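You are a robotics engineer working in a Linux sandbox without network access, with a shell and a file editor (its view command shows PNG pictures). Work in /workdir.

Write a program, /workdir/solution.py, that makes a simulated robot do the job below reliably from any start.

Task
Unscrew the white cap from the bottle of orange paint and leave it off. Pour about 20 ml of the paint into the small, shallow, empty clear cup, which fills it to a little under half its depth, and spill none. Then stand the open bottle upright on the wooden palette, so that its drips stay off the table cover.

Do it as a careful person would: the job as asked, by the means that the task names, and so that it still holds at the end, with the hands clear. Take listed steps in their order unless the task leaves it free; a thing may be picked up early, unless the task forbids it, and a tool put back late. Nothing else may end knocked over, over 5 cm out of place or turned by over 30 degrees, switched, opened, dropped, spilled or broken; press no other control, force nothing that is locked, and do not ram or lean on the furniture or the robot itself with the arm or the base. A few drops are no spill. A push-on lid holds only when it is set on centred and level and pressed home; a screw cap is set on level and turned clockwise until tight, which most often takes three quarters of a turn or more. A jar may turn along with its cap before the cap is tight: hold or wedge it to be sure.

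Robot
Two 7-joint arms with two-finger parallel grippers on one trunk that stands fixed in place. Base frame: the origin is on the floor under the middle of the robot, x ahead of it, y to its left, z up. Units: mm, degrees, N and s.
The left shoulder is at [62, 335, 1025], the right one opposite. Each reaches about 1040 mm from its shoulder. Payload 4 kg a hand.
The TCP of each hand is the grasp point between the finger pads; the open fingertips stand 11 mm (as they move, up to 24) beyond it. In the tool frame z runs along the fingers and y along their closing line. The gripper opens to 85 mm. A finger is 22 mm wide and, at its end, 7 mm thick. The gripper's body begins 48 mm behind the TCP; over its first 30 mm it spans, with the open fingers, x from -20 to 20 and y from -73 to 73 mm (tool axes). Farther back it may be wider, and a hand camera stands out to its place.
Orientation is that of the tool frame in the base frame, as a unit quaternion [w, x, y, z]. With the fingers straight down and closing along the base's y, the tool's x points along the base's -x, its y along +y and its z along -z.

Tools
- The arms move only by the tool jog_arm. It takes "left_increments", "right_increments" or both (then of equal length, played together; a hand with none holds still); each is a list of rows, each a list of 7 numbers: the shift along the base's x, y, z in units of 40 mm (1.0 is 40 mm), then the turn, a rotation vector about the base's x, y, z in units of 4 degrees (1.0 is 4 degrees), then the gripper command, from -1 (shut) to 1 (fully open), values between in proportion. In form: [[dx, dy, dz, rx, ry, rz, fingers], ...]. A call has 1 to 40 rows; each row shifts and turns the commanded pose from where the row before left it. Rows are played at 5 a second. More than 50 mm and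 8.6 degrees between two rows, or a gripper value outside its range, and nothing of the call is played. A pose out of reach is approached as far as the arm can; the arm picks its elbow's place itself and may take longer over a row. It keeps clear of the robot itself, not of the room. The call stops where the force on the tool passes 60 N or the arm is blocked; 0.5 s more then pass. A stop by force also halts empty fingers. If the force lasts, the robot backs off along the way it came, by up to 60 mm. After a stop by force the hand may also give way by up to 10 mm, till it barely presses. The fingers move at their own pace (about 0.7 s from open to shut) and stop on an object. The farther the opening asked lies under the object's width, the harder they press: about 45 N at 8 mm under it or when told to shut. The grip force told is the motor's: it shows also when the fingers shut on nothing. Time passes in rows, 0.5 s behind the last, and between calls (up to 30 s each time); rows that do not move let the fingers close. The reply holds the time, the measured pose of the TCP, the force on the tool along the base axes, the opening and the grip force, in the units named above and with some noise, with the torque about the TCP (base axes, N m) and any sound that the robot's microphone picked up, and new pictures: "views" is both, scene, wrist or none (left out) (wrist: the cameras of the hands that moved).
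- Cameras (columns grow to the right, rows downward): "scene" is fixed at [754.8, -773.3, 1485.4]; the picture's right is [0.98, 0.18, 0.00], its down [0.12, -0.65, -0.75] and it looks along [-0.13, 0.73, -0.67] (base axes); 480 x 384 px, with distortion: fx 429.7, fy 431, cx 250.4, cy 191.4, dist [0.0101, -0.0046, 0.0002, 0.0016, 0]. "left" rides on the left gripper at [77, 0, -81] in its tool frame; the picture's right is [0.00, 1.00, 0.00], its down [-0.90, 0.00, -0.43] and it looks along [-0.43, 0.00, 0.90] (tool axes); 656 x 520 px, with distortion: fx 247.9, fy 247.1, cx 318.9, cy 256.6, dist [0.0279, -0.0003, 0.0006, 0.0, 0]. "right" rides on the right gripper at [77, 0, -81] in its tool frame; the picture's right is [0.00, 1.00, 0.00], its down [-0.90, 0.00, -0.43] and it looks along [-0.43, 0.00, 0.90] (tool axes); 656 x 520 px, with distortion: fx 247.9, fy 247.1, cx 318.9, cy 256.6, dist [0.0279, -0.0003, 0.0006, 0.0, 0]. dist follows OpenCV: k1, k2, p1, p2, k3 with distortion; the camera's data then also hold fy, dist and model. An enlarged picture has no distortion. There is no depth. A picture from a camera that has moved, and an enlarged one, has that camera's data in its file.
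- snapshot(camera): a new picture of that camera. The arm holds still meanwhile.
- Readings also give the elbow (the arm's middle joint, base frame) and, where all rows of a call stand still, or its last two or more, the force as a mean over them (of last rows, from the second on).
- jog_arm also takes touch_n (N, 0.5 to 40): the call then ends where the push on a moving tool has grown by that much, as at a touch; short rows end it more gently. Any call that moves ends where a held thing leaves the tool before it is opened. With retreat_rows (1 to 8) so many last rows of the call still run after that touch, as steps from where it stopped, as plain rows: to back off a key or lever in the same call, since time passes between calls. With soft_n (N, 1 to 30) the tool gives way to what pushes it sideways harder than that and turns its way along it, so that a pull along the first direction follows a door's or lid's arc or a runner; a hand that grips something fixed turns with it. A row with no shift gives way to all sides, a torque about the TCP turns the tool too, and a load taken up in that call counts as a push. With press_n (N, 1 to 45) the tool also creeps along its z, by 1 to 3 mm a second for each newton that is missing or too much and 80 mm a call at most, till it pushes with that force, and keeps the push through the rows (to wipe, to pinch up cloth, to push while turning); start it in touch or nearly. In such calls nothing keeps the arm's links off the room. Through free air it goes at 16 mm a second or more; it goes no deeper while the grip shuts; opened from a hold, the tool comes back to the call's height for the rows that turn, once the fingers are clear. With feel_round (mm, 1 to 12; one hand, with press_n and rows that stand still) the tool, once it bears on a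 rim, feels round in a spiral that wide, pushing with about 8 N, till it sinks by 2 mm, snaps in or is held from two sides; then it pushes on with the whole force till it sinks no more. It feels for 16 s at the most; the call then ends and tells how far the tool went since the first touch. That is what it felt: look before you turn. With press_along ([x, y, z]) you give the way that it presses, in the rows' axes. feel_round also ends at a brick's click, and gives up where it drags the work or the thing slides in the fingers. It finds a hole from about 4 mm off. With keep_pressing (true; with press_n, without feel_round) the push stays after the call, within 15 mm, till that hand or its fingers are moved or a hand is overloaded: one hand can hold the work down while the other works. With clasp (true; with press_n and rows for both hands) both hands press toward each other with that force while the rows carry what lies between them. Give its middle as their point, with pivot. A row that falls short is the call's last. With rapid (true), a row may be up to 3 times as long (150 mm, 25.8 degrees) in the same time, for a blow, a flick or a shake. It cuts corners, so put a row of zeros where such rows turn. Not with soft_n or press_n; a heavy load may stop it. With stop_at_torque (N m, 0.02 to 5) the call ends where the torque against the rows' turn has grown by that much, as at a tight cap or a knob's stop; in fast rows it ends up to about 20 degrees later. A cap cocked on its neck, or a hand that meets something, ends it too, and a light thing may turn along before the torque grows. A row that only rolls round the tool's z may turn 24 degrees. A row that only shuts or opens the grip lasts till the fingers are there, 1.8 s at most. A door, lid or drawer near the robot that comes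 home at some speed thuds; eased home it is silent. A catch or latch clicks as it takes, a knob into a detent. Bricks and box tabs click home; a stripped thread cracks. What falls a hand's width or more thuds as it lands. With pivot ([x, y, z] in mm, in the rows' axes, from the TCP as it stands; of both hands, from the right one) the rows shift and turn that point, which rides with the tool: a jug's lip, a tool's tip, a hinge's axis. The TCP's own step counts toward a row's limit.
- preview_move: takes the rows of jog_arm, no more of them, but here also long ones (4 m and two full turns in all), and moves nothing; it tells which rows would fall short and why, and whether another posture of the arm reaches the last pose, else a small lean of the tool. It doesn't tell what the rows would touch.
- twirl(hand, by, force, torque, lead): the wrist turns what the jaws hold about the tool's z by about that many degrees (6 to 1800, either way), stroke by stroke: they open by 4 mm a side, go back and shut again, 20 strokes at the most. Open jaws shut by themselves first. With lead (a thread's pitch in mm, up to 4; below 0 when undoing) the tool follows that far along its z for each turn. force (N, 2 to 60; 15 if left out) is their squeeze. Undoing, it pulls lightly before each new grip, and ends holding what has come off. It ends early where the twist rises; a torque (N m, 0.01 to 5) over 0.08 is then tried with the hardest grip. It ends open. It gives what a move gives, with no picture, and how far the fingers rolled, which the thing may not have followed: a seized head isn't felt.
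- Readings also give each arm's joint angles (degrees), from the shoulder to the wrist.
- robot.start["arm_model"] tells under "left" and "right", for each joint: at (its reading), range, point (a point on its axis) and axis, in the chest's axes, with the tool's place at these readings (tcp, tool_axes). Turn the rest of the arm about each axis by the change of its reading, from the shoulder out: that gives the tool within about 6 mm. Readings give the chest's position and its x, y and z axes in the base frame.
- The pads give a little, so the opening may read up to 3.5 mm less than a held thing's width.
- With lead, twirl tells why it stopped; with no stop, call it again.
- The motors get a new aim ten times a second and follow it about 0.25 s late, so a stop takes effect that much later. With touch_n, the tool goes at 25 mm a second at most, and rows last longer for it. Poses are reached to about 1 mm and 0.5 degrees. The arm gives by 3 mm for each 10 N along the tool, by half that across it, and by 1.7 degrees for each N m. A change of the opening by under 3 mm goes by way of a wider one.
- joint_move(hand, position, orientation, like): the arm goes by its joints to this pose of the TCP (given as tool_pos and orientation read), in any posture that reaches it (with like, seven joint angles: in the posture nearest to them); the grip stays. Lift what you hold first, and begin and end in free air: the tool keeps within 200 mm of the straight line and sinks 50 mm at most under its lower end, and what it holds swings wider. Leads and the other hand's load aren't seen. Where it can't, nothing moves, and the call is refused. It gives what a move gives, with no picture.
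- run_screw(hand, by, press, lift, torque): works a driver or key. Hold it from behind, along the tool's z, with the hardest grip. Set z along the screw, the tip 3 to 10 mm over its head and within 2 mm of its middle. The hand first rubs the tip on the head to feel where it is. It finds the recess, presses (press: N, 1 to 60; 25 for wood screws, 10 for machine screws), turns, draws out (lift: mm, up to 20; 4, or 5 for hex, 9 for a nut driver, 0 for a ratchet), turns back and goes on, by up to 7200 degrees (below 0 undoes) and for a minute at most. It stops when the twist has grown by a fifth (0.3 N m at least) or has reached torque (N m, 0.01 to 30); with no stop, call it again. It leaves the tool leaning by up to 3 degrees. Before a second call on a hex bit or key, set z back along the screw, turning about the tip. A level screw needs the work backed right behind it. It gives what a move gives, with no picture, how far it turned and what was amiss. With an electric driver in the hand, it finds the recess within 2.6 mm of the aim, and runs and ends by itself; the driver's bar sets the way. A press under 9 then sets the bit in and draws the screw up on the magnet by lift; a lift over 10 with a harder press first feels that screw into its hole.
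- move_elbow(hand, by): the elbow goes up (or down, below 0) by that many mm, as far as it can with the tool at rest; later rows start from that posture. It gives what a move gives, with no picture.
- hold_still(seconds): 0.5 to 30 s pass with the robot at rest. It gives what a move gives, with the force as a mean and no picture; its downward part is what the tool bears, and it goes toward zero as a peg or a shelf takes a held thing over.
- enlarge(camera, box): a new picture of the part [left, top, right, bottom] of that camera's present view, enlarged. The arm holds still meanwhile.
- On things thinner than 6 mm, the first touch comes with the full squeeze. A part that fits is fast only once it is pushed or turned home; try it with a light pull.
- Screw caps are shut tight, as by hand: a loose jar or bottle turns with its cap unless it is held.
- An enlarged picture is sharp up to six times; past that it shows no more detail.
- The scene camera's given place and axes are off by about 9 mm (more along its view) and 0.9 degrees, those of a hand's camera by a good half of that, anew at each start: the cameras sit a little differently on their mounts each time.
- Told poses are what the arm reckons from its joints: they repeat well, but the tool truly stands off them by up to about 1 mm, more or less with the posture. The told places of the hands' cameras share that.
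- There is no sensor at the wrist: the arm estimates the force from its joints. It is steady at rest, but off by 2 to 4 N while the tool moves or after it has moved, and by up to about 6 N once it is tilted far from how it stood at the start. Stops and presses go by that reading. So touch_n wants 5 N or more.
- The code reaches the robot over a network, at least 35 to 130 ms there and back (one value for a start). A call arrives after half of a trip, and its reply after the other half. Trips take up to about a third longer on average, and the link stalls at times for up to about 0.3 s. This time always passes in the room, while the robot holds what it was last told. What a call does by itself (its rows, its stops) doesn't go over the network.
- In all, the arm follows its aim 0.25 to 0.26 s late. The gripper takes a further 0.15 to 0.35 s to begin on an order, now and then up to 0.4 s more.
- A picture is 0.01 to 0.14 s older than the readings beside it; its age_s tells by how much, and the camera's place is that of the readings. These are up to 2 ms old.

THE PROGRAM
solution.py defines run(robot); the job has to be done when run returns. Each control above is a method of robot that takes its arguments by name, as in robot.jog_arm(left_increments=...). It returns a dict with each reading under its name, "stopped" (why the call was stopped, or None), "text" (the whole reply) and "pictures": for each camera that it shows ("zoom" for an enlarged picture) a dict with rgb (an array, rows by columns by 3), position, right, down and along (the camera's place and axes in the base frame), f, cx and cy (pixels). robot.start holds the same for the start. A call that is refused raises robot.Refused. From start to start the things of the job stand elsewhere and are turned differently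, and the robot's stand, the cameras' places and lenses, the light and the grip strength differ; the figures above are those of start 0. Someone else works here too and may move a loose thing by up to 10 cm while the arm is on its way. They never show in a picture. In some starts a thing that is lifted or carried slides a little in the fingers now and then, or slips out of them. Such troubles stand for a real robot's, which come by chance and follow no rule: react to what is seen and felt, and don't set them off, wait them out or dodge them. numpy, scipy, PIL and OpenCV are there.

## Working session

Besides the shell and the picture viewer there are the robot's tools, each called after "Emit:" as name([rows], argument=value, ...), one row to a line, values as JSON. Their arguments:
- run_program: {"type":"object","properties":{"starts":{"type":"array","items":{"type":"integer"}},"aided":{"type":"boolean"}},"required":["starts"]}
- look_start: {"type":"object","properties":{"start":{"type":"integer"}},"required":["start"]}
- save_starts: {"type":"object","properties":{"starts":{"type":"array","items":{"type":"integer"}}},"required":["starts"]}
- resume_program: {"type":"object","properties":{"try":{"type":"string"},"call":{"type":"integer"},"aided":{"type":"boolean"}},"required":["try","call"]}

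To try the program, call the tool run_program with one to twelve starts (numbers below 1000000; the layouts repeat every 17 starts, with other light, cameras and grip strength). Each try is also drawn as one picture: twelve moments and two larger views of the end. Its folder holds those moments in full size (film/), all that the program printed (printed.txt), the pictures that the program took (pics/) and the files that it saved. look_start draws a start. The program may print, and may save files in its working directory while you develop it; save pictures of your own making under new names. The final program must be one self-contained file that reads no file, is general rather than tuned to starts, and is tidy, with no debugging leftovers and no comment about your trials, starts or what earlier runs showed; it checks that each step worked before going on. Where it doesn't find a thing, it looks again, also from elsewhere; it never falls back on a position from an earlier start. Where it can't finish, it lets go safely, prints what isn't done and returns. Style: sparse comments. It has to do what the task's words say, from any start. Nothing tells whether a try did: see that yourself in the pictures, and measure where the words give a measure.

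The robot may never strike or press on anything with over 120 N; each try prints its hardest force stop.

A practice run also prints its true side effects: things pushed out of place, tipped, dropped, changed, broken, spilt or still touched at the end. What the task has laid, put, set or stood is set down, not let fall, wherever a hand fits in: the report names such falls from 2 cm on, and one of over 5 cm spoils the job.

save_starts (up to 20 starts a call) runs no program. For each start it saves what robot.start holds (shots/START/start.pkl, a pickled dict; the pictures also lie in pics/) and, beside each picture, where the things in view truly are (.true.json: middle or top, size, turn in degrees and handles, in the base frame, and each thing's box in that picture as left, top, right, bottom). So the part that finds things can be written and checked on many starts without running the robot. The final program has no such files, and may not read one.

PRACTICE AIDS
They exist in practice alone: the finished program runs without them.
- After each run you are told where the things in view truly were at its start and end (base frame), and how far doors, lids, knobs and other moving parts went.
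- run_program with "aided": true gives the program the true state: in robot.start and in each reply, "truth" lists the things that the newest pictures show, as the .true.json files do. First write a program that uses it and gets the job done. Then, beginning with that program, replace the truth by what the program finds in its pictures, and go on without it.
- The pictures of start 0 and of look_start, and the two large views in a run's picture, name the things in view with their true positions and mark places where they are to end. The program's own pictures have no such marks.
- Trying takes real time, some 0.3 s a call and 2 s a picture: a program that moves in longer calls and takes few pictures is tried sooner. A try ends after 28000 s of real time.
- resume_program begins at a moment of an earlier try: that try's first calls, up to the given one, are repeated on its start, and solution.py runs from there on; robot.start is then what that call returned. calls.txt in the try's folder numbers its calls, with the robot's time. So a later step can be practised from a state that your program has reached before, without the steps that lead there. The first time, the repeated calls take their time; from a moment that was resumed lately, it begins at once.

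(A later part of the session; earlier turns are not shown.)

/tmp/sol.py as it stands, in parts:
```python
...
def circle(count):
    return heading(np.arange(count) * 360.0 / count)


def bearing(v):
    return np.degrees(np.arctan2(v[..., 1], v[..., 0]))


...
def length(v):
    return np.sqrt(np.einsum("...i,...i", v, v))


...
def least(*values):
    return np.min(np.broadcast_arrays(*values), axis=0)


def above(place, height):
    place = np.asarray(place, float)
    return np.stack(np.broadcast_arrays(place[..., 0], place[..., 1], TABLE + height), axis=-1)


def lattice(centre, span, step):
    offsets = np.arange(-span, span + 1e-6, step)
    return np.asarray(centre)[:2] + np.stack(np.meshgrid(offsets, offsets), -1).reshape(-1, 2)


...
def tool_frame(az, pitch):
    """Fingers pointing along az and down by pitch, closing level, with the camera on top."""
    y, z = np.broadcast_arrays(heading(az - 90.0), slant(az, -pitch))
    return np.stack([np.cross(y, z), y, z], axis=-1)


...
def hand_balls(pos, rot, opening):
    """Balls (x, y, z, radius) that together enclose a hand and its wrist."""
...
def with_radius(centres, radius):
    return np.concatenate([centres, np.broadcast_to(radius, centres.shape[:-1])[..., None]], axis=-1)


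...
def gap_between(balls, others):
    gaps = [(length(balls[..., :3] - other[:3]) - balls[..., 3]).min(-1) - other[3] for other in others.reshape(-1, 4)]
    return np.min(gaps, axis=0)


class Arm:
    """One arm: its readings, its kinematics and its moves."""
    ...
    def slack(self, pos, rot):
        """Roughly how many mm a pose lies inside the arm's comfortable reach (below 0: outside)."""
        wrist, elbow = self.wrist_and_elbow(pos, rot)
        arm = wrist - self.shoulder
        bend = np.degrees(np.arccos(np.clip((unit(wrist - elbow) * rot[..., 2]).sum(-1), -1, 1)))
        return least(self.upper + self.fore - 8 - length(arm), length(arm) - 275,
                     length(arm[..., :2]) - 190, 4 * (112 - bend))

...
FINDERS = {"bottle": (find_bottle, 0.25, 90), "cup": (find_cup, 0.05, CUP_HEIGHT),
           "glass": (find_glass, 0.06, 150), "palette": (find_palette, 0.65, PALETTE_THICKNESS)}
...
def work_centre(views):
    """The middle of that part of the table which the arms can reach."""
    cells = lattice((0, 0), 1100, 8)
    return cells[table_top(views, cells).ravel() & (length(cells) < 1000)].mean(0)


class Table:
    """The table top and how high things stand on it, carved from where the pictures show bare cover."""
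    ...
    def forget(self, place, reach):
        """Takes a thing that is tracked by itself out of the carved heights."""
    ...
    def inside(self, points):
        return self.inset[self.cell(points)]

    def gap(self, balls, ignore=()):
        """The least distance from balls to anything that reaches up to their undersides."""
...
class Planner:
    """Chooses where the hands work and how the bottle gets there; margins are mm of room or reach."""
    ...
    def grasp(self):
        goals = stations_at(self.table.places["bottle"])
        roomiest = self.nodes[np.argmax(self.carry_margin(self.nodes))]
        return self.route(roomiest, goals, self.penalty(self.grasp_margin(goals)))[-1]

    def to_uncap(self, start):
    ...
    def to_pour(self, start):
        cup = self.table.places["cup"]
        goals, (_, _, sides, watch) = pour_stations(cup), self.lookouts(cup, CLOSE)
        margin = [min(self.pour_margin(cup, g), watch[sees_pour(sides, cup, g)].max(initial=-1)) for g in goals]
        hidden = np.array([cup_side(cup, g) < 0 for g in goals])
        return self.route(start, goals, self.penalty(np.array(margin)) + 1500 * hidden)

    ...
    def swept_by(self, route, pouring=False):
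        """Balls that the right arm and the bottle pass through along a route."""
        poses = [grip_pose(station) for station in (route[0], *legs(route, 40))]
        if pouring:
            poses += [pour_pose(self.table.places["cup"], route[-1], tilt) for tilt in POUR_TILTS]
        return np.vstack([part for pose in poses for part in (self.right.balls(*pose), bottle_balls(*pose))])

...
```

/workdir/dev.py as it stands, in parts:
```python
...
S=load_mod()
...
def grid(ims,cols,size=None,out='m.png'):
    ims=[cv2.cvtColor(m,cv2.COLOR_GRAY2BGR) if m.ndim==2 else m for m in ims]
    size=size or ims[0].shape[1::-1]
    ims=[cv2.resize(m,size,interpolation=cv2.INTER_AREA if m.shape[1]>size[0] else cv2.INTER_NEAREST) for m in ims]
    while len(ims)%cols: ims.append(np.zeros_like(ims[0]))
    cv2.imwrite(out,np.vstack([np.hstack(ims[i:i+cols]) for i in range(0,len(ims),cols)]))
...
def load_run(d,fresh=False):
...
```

```bash
cd /workdir && cat t31.py t40.py dev.py src/y_log.py; ls runs/027_start4006; head -c 5000 runs/027_start4006/log.txt
```

```text
from dev import *
from multiprocessing import Pool
import types
def one(d):
    n=int(d.split('start')[1])
    if not os.path.exists(f'/workdir/shots/{n}/start.pkl'): return []
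    views,cams=load_run(d)
    st=pickle.load(open(f'/workdir/shots/{n}/start.pkl','rb'))
    rig=types.SimpleNamespace(robot=types.SimpleNamespace(start=st),last=st)
    right=S.Arm(rig,'right')
    sv=list(views.values())[:9]
    focus=views['000_scene'].on_level(views['000_scene'].centre,40)
    places={name:f(sv,focus,450)[0] for name,(f,_,_) in S.FINDERS.items()}
    R=np.array([[0,1,0],[-0.9,0,-0.43],[-0.43,0,0.9]]).T
    rv=views['000_right']; from scipy.spatial.transform import Rotation
    rot0=Rotation.from_quat(np.roll(st['right_orientation'],-1)).as_matrix(); R=rot0.T@rv.told_rot
    out=[]; pose=None; rng=np.random.default_rng(n)
    items=list(views.items())[9:]
    for i,(k,v) in enumerate(items):
        if 'right' in k:
            rot=v.told_rot@R.T; pose=(v.told_pos-rot@S.CAMERA_MOUNT,rot)
        if 'left' in k and pose is not None and abs(pose[1][2,1])<0.2:
            b=S.held_bottle(*pose,np.zeros(4))[0]
            screens=np.vstack([right.balls(*pose,62),S.with_radius(S.above(b,np.array([25,55,85,120])),36)])
            for name in ('cup','glass'):
                f,enough,h=S.FINDERS[name]
                shows=lambda p:v.shows(S.above(p,h)+22*S.circle(8),screens).all()
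                for kind in ('here','moved'):
                    old=places[name]+(0 if kind=='here' else rng.uniform(40,100)*S.heading(rng.uniform(0,360))[:2])
                    if not shows(old): continue
                    pn,qn=f([v],old,4); pw,qw=f([v],old,115)
                    out.append((d[-13:],k,name,kind,qn,S.length(pn-places[name]),qw,S.length(pw-places[name]),shows(pw),shows(places[name]),S.length(pn-old),S.length(pw-old)))
    return out
if __name__=='__main__':
    ds=sorted(glob.glob('/workdir/runs/016_*')+glob.glob('/workdir/runs/020_*')+glob.glob('/workdir/runs/019_*')+glob.glob('/workdir/runs/015_*'))
    with Pool(os.cpu_count()) as p: r=sum(p.map(one,ds,1),[])
    pickle.dump(r,open('/tmp/t31.pkl','wb')); print(len(r))
from t36 import *
d='/workdir/runs/'+sys.argv[1]
views,cams=load_run(d); sv=list(views.values())[:9]
print({n:c.white for n,c in cams.items()})
ims=[]
for v in sv:
    im=v.rgb[...,::-1].copy(); e=cv2.morphologyEx(v.cover.astype(np.uint8),cv2.MORPH_GRADIENT,np.ones((2,2)))>0
    im[v.cover>0]=im[v.cover>0]*[0.7,1,0.7]; ims.append(im)
c=S.work_centre(sv); t=S.Table(sv,c,{}); print(c)
h=np.minimum(t.heights,200); im=np.dstack([(t.inset>0)*90,h*1.25,np.isinf(t.heights)*255]).astype(np.uint8)
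ims.append(im)
grid(ims,4,(440,350))
import pickle,glob,sys,time,types,os,warnings
import numpy as np, cv2
warnings.filterwarnings('ignore')
np.set_printoptions(precision=1,suppress=True,linewidth=200)
def load_mod(parts=None):
    src=''.join(open(f).read() for f in sorted(glob.glob('/workdir/src/[a-y]_*.py')))
    open('/tmp/sol.py','w').write(src)
    m=types.ModuleType('sol'); sys.modules['sol']=m; exec(compile(src,'/tmp/sol.py','exec'),m.__dict__); return m
S=load_mod()
RUNS=sorted(glob.glob('/workdir/runs/01[01]_*/survey.pkl'),key=lambda f:int(f.split('start')[1].split('/')[0])%17)
def calibrated(f):
    d=pickle.load(open(f,'rb'))
    cams={n:S.Camera(n) for n in ('left','right','scene')}
    off=pickle.load(open(f.replace('survey.pkl','off.pkl'),'rb'))
    for n in cams: cams[n].offset=off[n]
    views=[S.View(p,cams[n]) for n,p in d['pics']][:-1]
    for c in cams.values(): c.balance(views)
    T={t['name']:t for t in d['truth']+d['start'].get('truth',[])}
    n=int(f.split('start')[1].split('/')[0])
    return n,views,cams,T,d
def grid(ims,cols,size=None,out='m.png'):
    ims=[cv2.cvtColor(m,cv2.COLOR_GRAY2BGR) if m.ndim==2 else m for m in ims]
    size=size or ims[0].shape[1::-1]
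    ims=[cv2.resize(m,size,interpolation=cv2.INTER_AREA if m.shape[1]>size[0] else cv2.INTER_NEAREST) for m in ims]
    while len(ims)%cols: ims.append(np.zeros_like(ims[0]))
    cv2.imwrite(out,np.vstack([np.hstack(ims[i:i+cols]) for i in range(0,len(ims),cols)]))
import json
def picture(f):
    p=json.load(open(f[:-4]+'.json')); p['rgb']=cv2.imread(f)[...,::-1].copy(); return p
def load_run(d,fresh=False):
    from scipy.spatial.transform import Rotation
    files=sorted(glob.glob(d+'/pics/*.png'))
    cams={n:S.Camera(n) for n in ('scene','left','right')}
    name=lambda f:f.split('_')[-1][:-4]
    views={os.path.basename(f)[:-4]:S.View(picture(f),cams.get(name(f),cams['left'])) for f in files}
    sv=list(views.values())[:9]
    for c in cams.values(): c.balance(sv)
    if os.path.exists(d+'/off2.pkl') and not fresh:
        for n,o in pickle.load(open(d+'/off2.pkl','rb')).items(): cams[n].offset=o
    else:
        sp=f"/workdir/shots/{int(d.split('start')[1])}/start.pkl"
        if os.path.exists(sp):
            st=pickle.load(open(sp,'rb'))
            for side in ('left','right'):
                rot=Rotation.from_quat(np.roll(st[side+'_orientation'],-1)).as_matrix(); pos=np.array(st[side+'_tool_pos'])
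                cams[side].locate([v for v in sv if v.camera.name==side][::-1],pos,rot)
        S.calibrate(sv,list(cams.values())); pickle.dump({n:c.offset for n,c in cams.items()},open(d+'/off2.pkl','wb'))
    for v in views.values(): v.settle()
    return views,cams
S.log=lambda *a:os.environ.get("V") and print(*a)
def truth(d):
    n=int(d.split('start')[1]); T={}
    for f in glob.glob(f'/workdir/shots/{n}/pics/*.true.json'):
        T.update({t['name']:np.array(t['centre'][:2]) for t in json.load(open(f))['things']})
    return T


RIG = []
_init, _call = Rig.__init__, Rig.call
def _new_init(self, robot):
    _init(self, robot)
    self.truth, self.count = {}, 0
    RIG[:] = [self]
def _new_call(self, name, **arguments):
    reply = _call(self, name, **arguments)
    self.count += 1
    for t in (reply.get("truth") or []) if reply.get("pictures") else []:
        self.truth[t["name"]] = t
    if reply.get("stopped"):
        log("STOP", name, reply["stopped"])
    return reply
Rig.__init__, Rig.call = _new_init, _new_call


def log(*things):
    def show(t):
        if isinstance(t, Arm):
            return (f"[{t.side[0]} t={t.rig.last['time']:.0f} p={t.pos.round(0)} j={t.reading('joint angles').round(0)} F={t.reading('force').round(0)} "
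                    f"op={t.reading('opening')} ez={t.reading('elbow')[2]:.0f}]")
        return f"{t:.2f}" if isinstance(t, (float, np.floating)) else str(np.round(t, 1).tolist()) if isinstance(t, np.ndarray) else str(t)[:300]
    np.set_printoptions(suppress=True, linewidth=200)
    names = {"bottle": "paint bottle", "cup": "portion cup", "glass": "white wine glass", "palette": "paint palette"}
    key = "bottle" if things[0].strip() in ("seat", "closed", "set down") else "cup" if things[0] == "rim" else things[1] if things[0].strip() in ("relook", "found") else None
    t = RIG[0].truth.get(names.get(key))
    tail = f" TRUE {t['centre']} {t['tilt']}" if t else ""
    open("log.txt", "a").write(f"{RIG[0].count} " + " ".join(map(show, things)) + tail + "\n")
calls.txt
film
film.png
log.txt
off2.pkl
pics
printed.txt
solution.py
7 fingers [-5.2, -4.8, 3.6] 0.31
7 survey [l t=10 p=[ 500.   68. 1090.] j=[-31.  32. -68.  88.  -0.  57.  56.] F=[ 0. -2.  0.] op=85.1 ez=1387]
14 fingers [0.1, -0.6, -2.8] 0.28
14 survey [r t=21 p=[ 500. -591. 1090.] j=[ -87.   69. -120.   87.   61.   84.   10.] F=[-2. -3.  1.] op=85.1 ez=1180]
15 found bottle [649.0, -545.8] 0.45
15 found cup [547.6, -418.5] 0.12
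15 found glass [644.8, -292.6] 0.20
15 found palette [425.0, -684.0] 0.99
16 staged [r t=50 p=[ 470. -562. 1090.] j=[-71.  28.  -1. 122.  93. -85. -30.] F=[-2. -2. -1.] op=85.1 ez=1395] [l t=50 p=[ 500.   68. 1090.] j=[ 10.  17.  -2.  89. -37.  67.  86.] F=[-1. -0.  0.] op=85.1 ez=1426]
16 watch 48.33 40.00
17 fly [l t=54 p=[ 568. -215. 1045.] j=[ 30.  38.  -8.  74. -47.  37.  72.] F=[-0. -2. -0.] op=85.1 ez=1357]
18 fly [r t=57 p=[ 580. -571.  983.] j=[-60.  48.  -5. 112.  81. -76. -19.] F=[-2. -1. -1.] op=85.1 ez=1309]
20   relook bottle [649.4, -545.1] 0.50 0.83
20   relook cup lr [548.1, -418.9] 0.14 0.68
20   relook glass lr [646.2, -291.8] 0.12 1.63
23   relook bottle [649.0, -544.9] 0.57 0.43
23   relook cup lr [547.9, -418.8] 0.15 0.45
23   relook glass l [646.3, -291.8] 0.12 1.75
26   relook bottle [649.2, -544.9] 0.52 0.17
26   relook cup l [548.0, -418.8] 0.15 0.56
26   relook glass l [645.4, -291.8] 0.12 1.05
30 closed [r t=66 p=[ 646. -546.  835.] j=[-53.  69.  -8. 103.  72. -74.  -6.] F=[-2. -3.  0.] op=60.0 ez=1177] [-0.0, -0.5, 0.4, 0.0]
31   seat [-2.2, 0.1, 0.1, -0.2] 0.32 [r t=66 p=[ 646. -546.  835.] j=[-53.  69.  -8. 103.  72. -74.  -6.] F=[-2. -3.  0.] op=60.0 ez=1177]
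31 route [[649.2, -544.9, 20.0], [452.0, -499.7, 40.0], [452.0, -175.7, 70.0]]
31 watch 48.33 40.00
32 fly [l t=71 p=[ 556.   73. 1036.] j=[ -0.  42. -12.  64. -35.  87. 109.] F=[-0. -3.  1.] op=85.1 ez=1338]
33   relook cup l [547.3, -418.8] 0.12 0.43
33   relook palette l [418.5, -628.6] 0.47 55.80
33   relook glass l [645.0, -292.5] 0.11 0.24
35   seat [-1.8, 0.3, -0.4, -0.0] 0.33 [r t=72 p=[ 645. -546.  850.] j=[-53.  67.  -8. 104.  72. -74.  -7.] F=[-3. -3. -2.] op=60.0 ez=1188]
36   relook cup l [547.4, -419.1] 0.12 0.64
36   relook palette l [423.9, -634.8] 0.59 49.28
36   relook glass l [645.2, -292.4] 0.11 0.52
38   seat [-1.0, 0.1, -0.6, 0.5] 0.31 [r t=74 p=[ 607. -537.  850.] j=[-55.  66.  -5. 107.  78. -78.  -6.] F=[-2. -1. -4.] op=60.0 ez=1194]
39   relook cup l [547.3, -419.1] 0.12 0.66
39   relook palette l [414.5, -628.4] 0.47 56.66
39   relook glass l [645.3, -292.5] 0.12 0.53
41   seat [-1.9, 0.2, 0.5, 0.5] 0.31 [r t=76 p=[ 567. -529.  850.] j=[-58.  66.  -3. 108.  86. -81.  -6.] F=[-2. -2. -2.] op=60.0 ez=1193]
42   relook cup l [547.4, -418.7] 0.12 0.27
42   relook palette l [406.3, -619.9] 0.25 66.78
42   relook glass l [645.2, -292.3] 0.12 0.53
44   seat [-2.1, 0.1, 0.5, 0.3] 0.31 [r t=78 p=[ 527. -520.  851.] j=[-61.  66.  -1. 110.  92. -83.  -4.] F=[-4. -3. -2.] op=60.0 ez=1196]
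45   relook cup l [547.6, -418.5] 0.12 0.04
45   relook palette l [396.0, -610.3] 0.14 79.22
45   relook glass l [645.2, -292.4] 0.12 0.48
47   seat [-2.2, -0.1, 0.5, 0.7] 0.31 [r t=79 p=[ 489. -511.  850.] j=[-63.  66.   1. 110. 100. -85.  -4.] F=[-3. -2. -3.] op=60.0 ez=1196]
48   relook cup l [547.7, -418.9] 0.12 0.38
48   relook palette l [395.6, -583.6] 0.04 104.68
48   relook glass l [645.2, -292.4] 0.12 0.49
50   seat [0.1, -0.3, 0.4, -3.9] 0.32 [r t=81 p=[ 449. -502.  851.] j=[-65.  66.   4. 111. 107. -88.  -2.] F=[-4. -2. -3.] op=60.0 ez=1197]
51   relook cup l [547.3, -419.5] 0.12 1.04
51   relook palette l [496.1, -686.8] 0.03 71.09
51   relook glass l [645.0, -292.8] 0.12 0.27
53   seat [-1.0, 0.1, 0.4, 0.2] 0.33 [r t=82 p=[ 449. -456.  850.] j=[-62.  66.   2. 115. 107. -86.   2.] F=[-5. -2. -5.] op=60.0 ez=1197]
54   relook cup l [547.5, -419.4] 0.13 0.93
54   relook palette l [490.6, -687.1] 0.06 65.68
54   relook glass l [645.3, -292.6] 0.12 0.49
56   seat [-1.7, 0.0, 0.6, 0.4] 0.34 [r t=84 p=[ 450. -410.  851.] j=[-59.  66.   0. 118. 107. -83.   4.] F=[-5. -2. -4.] op=60.0 ez=1197]
57   relook cup l [547.5, -419.4] 0.12 0.92
57   relook palette l [485.6, -679.8] 0.17 60.75
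57   relook glass l [645.2, -292.5] 0.12 0.43
59   seat [-2.1, -0.2, 0.6, 0.7] 0.35 [r t=86 p=[ 449. -364.  851.] j=[-55.  66.  -1. 121. 106. -81.   7.] F=[-4. -3. -2.] op=60.0 ez=1195]
60   relook cup l [547.4, -419.4] 0.12 0.87
60   relook palette l [478.2, -670.6] 0.29 54.89
60   relook glass l [645.2, -292.8] 0.12 0.43
62   seat [-1.9, -0.1, 0.5, 0.2] 0.34 [r t=88 p=[ 450. -318.  850.] j=[-51.  67.  -4. 123. 105. -78.   9.] F=[-4. -0. -4.] op=60.0 ez=1192]
63   relook cup l [547.3, -419.4] 0.12 0.94
63   relook palette l [459.7, -664.0] 0.18 40.11
63   relook glass l [645.1, -292.5] 0.12 0.30
65   seat [-2.0, -0.1, 0.3, 0.0] 0.33 [r t=89 p=[ 450. -272.  851.] j=[-46.  67.  -6. 125. 103. -76.  10.] F=[-3. -2. -3.] op=60.0 ez=1189]
66   relook cup l [547.4, -419.4] 0.12 0.89
66   relook palette l [437.8, -645.8] 0.23 40.32
66   relook glass l [645.0, -292.6] 0.12 0.16
68   se
```

```bash
cd /workdir && grep -v "relook\|seat" runs/027_start4006/log.txt | cut -c1-260 | tail -n 22
cat > t41.py <<'E'
from dev import *
from multiprocessing import Pool
def setup(d):
    n=int(d.split('start')[1])
    views,cams=load_run(d); sv=list(views.values())[:9]
    st=pickle.load(open(f'/workdir/shots/{n}/start.pkl','rb'))
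    rig=types.SimpleNamespace(robot=types.SimpleNamespace(start=st),last=st)
    left,right=S.Arm(rig,'left'),S.Arm(rig,'right')
    c=S.work_centre(sv); places={}
    t=S.Table(sv,c,places)
    for name,(f,e,_) in S.FINDERS.items():
        p,q=f(sv,c,520)
        if q>e: places[name]=p
    t.forget(places['bottle'],62); t.forget(places['palette'],168)
    return S.Planner(t,left,right)
if __name__=='__main__':
    d='/workdir/runs/'+sys.argv[1]
    P=setup(d); t=P.table
    g=P.grasp(); r=P.to_uncap(g); start=r[-1]; print(g,r)
    t.places['bottle']=start[:2]
    places=S.lattice(start,420,12)
    rot=S.tool_frame(S.bearing(S.above(places,0)-P.left.shoulder),90.0)
    pos=S.above(places,S.CAP_GRIP_HEIGHT-S.CAP_FOOT)
    hand,cap=S.hand_balls(pos,rot,70),S.with_radius(S.above(places,25)[:,None],25)
    M=dict(hand=t.gap(hand),cap=t.gap(cap),inside=t.inside(places)-50,slack=P.left.slack(pos,rot),slackF=P.left.slack(S.above(places,S.FLY_HEIGHT),rot),
      right=S.gap_between(hand,P.swept_by([start]))-20,pal=S.length(places-t.places['palette'])-180,cup=S.length(places-t.places['cup'])-100)
    m=S.least(*M.values()); i=np.argmax(m); print(places[i],m[i],{k:round(float(v[i])) for k,v in M.items()})
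    ims=[]
    for k,v in list(M.items())+[('all',m)]:
        im=np.zeros((71,71,3),np.uint8); v=v.reshape(71,71)
        im[...,1]=np.where(v>2,np.clip(100+3*v,0,255),0); im[...,2]=np.where(v<=2,np.clip(100-3*v,0,255),0)
        im[(t.inside(places)<0).reshape(71,71)]//=3
        im=cv2.resize(im.transpose(1,0,2)[::-1,::-1],(355,355),interpolation=cv2.INTER_NEAREST).copy()
        cv2.putText(im,k,(5,20),0,0.7,(255,255,255),2); cv2.circle(im,(177,177),12,(255,255,255),1); ims.append(im)
    grid(ims,3)
E
ls shots | tr '\n' ' ' ; python3 t41.py 027_start4006
```

```text
32 fly [l t=71 p=[ 556.   73. 1036.] j=[ -0.  42. -12.  64. -35.  87. 109.] F=[-0. -3.  1.] op=85.1 ez=1338]
74 STOP jog_arm stopped in row 4 (right hand): the force on the tool changed by as much as was asked; the commanded pose now lies on the row's line, as far along as the tool got
74 set down [r t=95 p=[ 451. -180.  835.] j=[-35.  71. -12. 124.  97. -71.  13.] F=[-5. -1. -2.] op=60.0 ez=1165]
75 fly [l t=99 p=[ 451. -179. 1000.] j=[ 56.  51.  13.  35. -10.  94.   4.] F=[ 0.  1. -1.] op=85.1 ez=1288]
79 at cap [l t=105 p=[ 452. -178.  906.] j=[ 42.  55. -28.  49.  23.  80.  46.] F=[0. 0. 1.] op=70.4 ez=1267]
80 STOP twirl it has come off its thread and is still held
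80 twirl [l t=133 p=[ 452. -177.  915.] j=[  59.   53.   19.   49.  -16.   80. -154.] F=[-0. -0. -2.] op=48.3 ez=1279]
82 open 1.00
83 TROUBLE 248, in put_cap_down
    pos, rot = self.planner.cap_rest(self.station, tried)
               ~~~~~~~~~~~~~~~~~~~~~^^^^^^^^^^^^^^^^^^^^^
  File "solution.py", line 912, in cap_rest
    raise Trouble("there is no bare spot for the cap")
<run_path>.Trouble: there is no bare spot for the cap

84 route [[452.0, -175.7, 70.0], [425.0, -684.0, 30.0]]
84 watch 50.83 40.00
86 fly [l t=147 p=[ 429. -252. 1053.] j=[  7.  47. -61.  88.  -2.  18.  52.] F=[ 0. -4. -3.] op=48.3 ez=1318]
126 on palette 66.64 0.00
128 set down [r t=170 p=[ 422. -686.  839.] j=[-76.  71.   6.  86. 107. -96. -20.] F=[-2. -2.  3.] op=60.0 ez=1161]
133 standing [425.7, -693.7] 0.46
136 on palette 62.32 0.00
0 1 10 100 101 102 103 104 105 106 107 108 109 11 110 111 12 13 14 15 16 2 2001 2002 2003 2004 2005 2006 2007 2008 2009 2010 2011 2012 27 3 3001 3002 3003 3004 3005 3006 3007 3008 3009 3010 3011 36 4 4001 4002 4003 4004 4005 4006 4007 4008 4009 4010 4011 4012 4013 4014 4015 4016 4017 4018 4019 4020 4021 4022 4023 4024 4025 4026 4027 4028 4029 4030 4031 4032 4033 4034 4035 4036 4037 4038 4039 4040 4041 4042 4043 4044 4045 4046 4047 4048 4049 4050 4051 4052 4053 4054 4055 4056 4057 4058 4059 4060 5 6 7 8 9 [ 649.  -545.9   20. ] [[ 649.  -545.9   20. ]
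 [ 452.  -499.7   40. ]
 [ 452.  -175.7   70. ]]
[584.  -91.7] -3.905717634970756 {'hand': -2, 'cap': 18, 'inside': 2, 'slack': 50, 'slackF': -4, 'right': 28, 'pal': 433, 'cup': 229}
```

View /workdir/m.png

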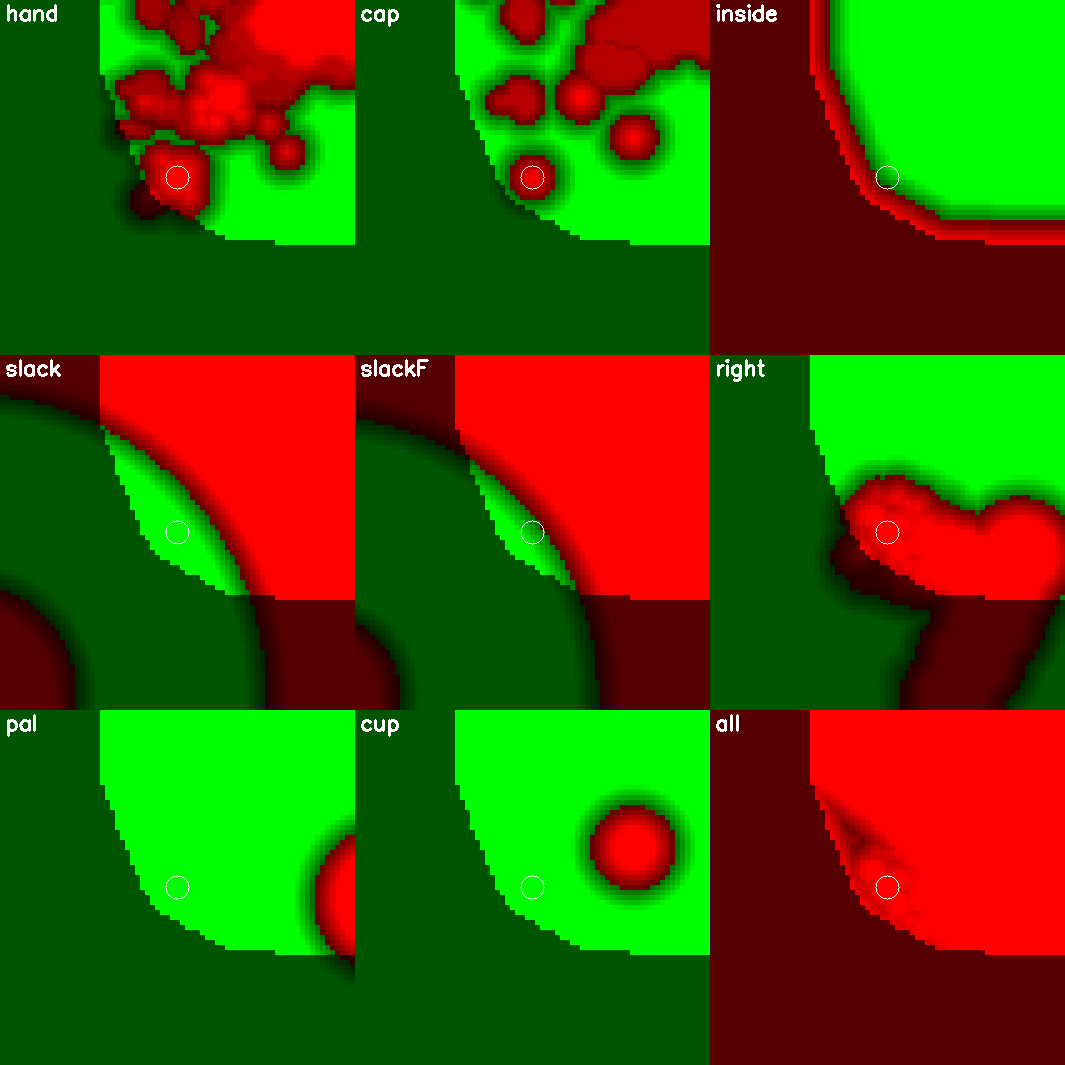

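```bash
cd /workdir && cat > t42.py <<'E'
from t41 import *
def margins(P,start,yaws,inset,places=None):
    t=P.table
    places=S.lattice(start,420,12) if places is None else places
    out=[]
    for yaw in yaws:
        rot=S.tool_frame(S.bearing(S.above(places,0)-P.left.shoulder)+yaw,90.0)
        pos=S.above(places,S.CAP_GRIP_HEIGHT-S.CAP_FOOT)
        hand,cap=S.hand_balls(pos,rot,70),S.with_radius(S.above(places,25)[:,None],25)
        out.append(S.least(t.gap(hand),t.gap(cap),t.inside(places)-inset,P.left.slack(pos,rot),P.left.slack(S.above(places,S.FLY_HEIGHT),rot),
          S.gap_between(hand,P.swept_by([start]))-20,S.length(places-t.places['palette'])-180,S.length(places-t.places['cup'])-100).max())
    return max(out)
def one(d):
    try:
        P=setup(d); t=P.table
        g=P.grasp(); r=P.to_uncap(g); start=r[-1]
        t.places['bottle']=start[:2]
        a=margins(P,start,[0],50); b=margins(P,start,[0,-45,45,90],50); c=margins(P,start,[0,-45,45,90],40)
        e=P.to_pour(start)[-1]; t.places['bottle']=e[:2]
        f=margins(P,e,[0],50,S.lattice(start,420,12))
        n=int(d.split('start')[1])
        return (n%17,n,round(a),round(b),round(c),round(f),start.round().tolist())
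    except Exception as ex: return (-1,d,repr(ex))
if __name__=='__main__':
    ds=sorted(sum((glob.glob(f'/workdir/runs/{r}_*') for r in sys.argv[1:]),[]))
    with Pool(2) as p: r=p.map(one,ds,1)
    for x in sorted(r,key=lambda x:x[0]): print(x)
E
time python3 t42.py 020 022 027
```

```text
(0, 2006, 24, 35, 35, 38, [586.0, 11.0, 10.0])
(0, 3009, 36, 38, 39, 24, [585.0, 4.0, 10.0])
(0, 3009, 36, 38, 39, 23, [585.0, 5.0, 10.0])
(0, 4046, 36, 52, 57, 43, [581.0, 6.0, 10.0])
(1, 2007, 48, 53, 56, 77, [592.0, 20.0, 30.0])
(1, 3010, 48, 48, 50, 77, [588.0, 22.0, 30.0])
(2, 2008, 41, 43, 46, 38, [590.0, 9.0, 50.0])
(2, 3011, 44, 44, 47, 44, [592.0, 19.0, 50.0])
(2, 4014, 3, 11, 11, 17, [592.0, 19.0, -10.0])
(2, 4031, 41, 41, 45, 41, [588.0, 9.0, 50.0])
(3, 2009, 42, 42, 43, 42, [593.0, 11.0, 60.0])
(4, 2010, 48, 48, 49, 48, [591.0, 60.0, 20.0])
(4, 4050, 44, 44, 47, 44, [590.0, 66.0, 20.0])
(5, 2011, 36, 42, 42, 40, [603.0, 29.0, 30.0])
(6, 2012, 36, 41, 41, 58, [551.0, -33.0, -20.0])
(7, 4002, 3, 3, 9, 24, [464.0, -169.0, 60.0])
(9, 3001, 46, 49, 52, 40, [540.0, -57.0, -10.0])
(10, 3002, 34, 35, 41, 22, [350.0, -219.0, 80.0])
(11, 3003, 13, 18, 21, 24, [410.0, -212.0, 70.0])
(11, 4006, -4, 1, 9, 21, [452.0, -176.0, 70.0])
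(11, 4040, 9, 14, 16, 26, [427.0, -196.0, 70.0])
(11, 4057, 10, 14, 18, 27, [422.0, -204.0, 70.0])
(12, 2001, 29, 33, 36, 46, [407.0, -194.0, 70.0])
(12, 3004, 28, 30, 32, 42, [412.0, -185.0, 70.0])
(12, 4041, 31, 31, 35, 43, [415.0, -194.0, 70.0])
(13, 2002, 50, 50, 57, 40, [545.0, -59.0, 10.0])
(13, 3005, 52, 56, 59, 51, [556.0, -57.0, 50.0])
(13, 4008, 51, 53, 58, 48, [557.0, -61.0, 50.0])
(14, 2003, 62, 65, 70, 62, [620.0, 35.0, 50.0])
(14, 3006, 64, 69, 69, 64, [615.0, 33.0, 50.0])
(14, 4026, 50, 50, 57, 50, [618.0, 27.0, 50.0])
(15, 2004, 43, 46, 50, 83, [621.0, 73.0, 80.0])
(15, 2004, 47, 47, 52, 57, [620.0, 78.0, 80.0])
(15, 3007, 43, 45, 51, 54, [621.0, 77.0, 70.0])
(16, 2005, 70, 70, 74, 57, [552.0, -40.0, 50.0])
(16, 3008, 67, 67, 70, 54, [566.0, -35.0, 50.0])
real	4m19.416s
user	8m7.691s
sys	0m18.049s
```

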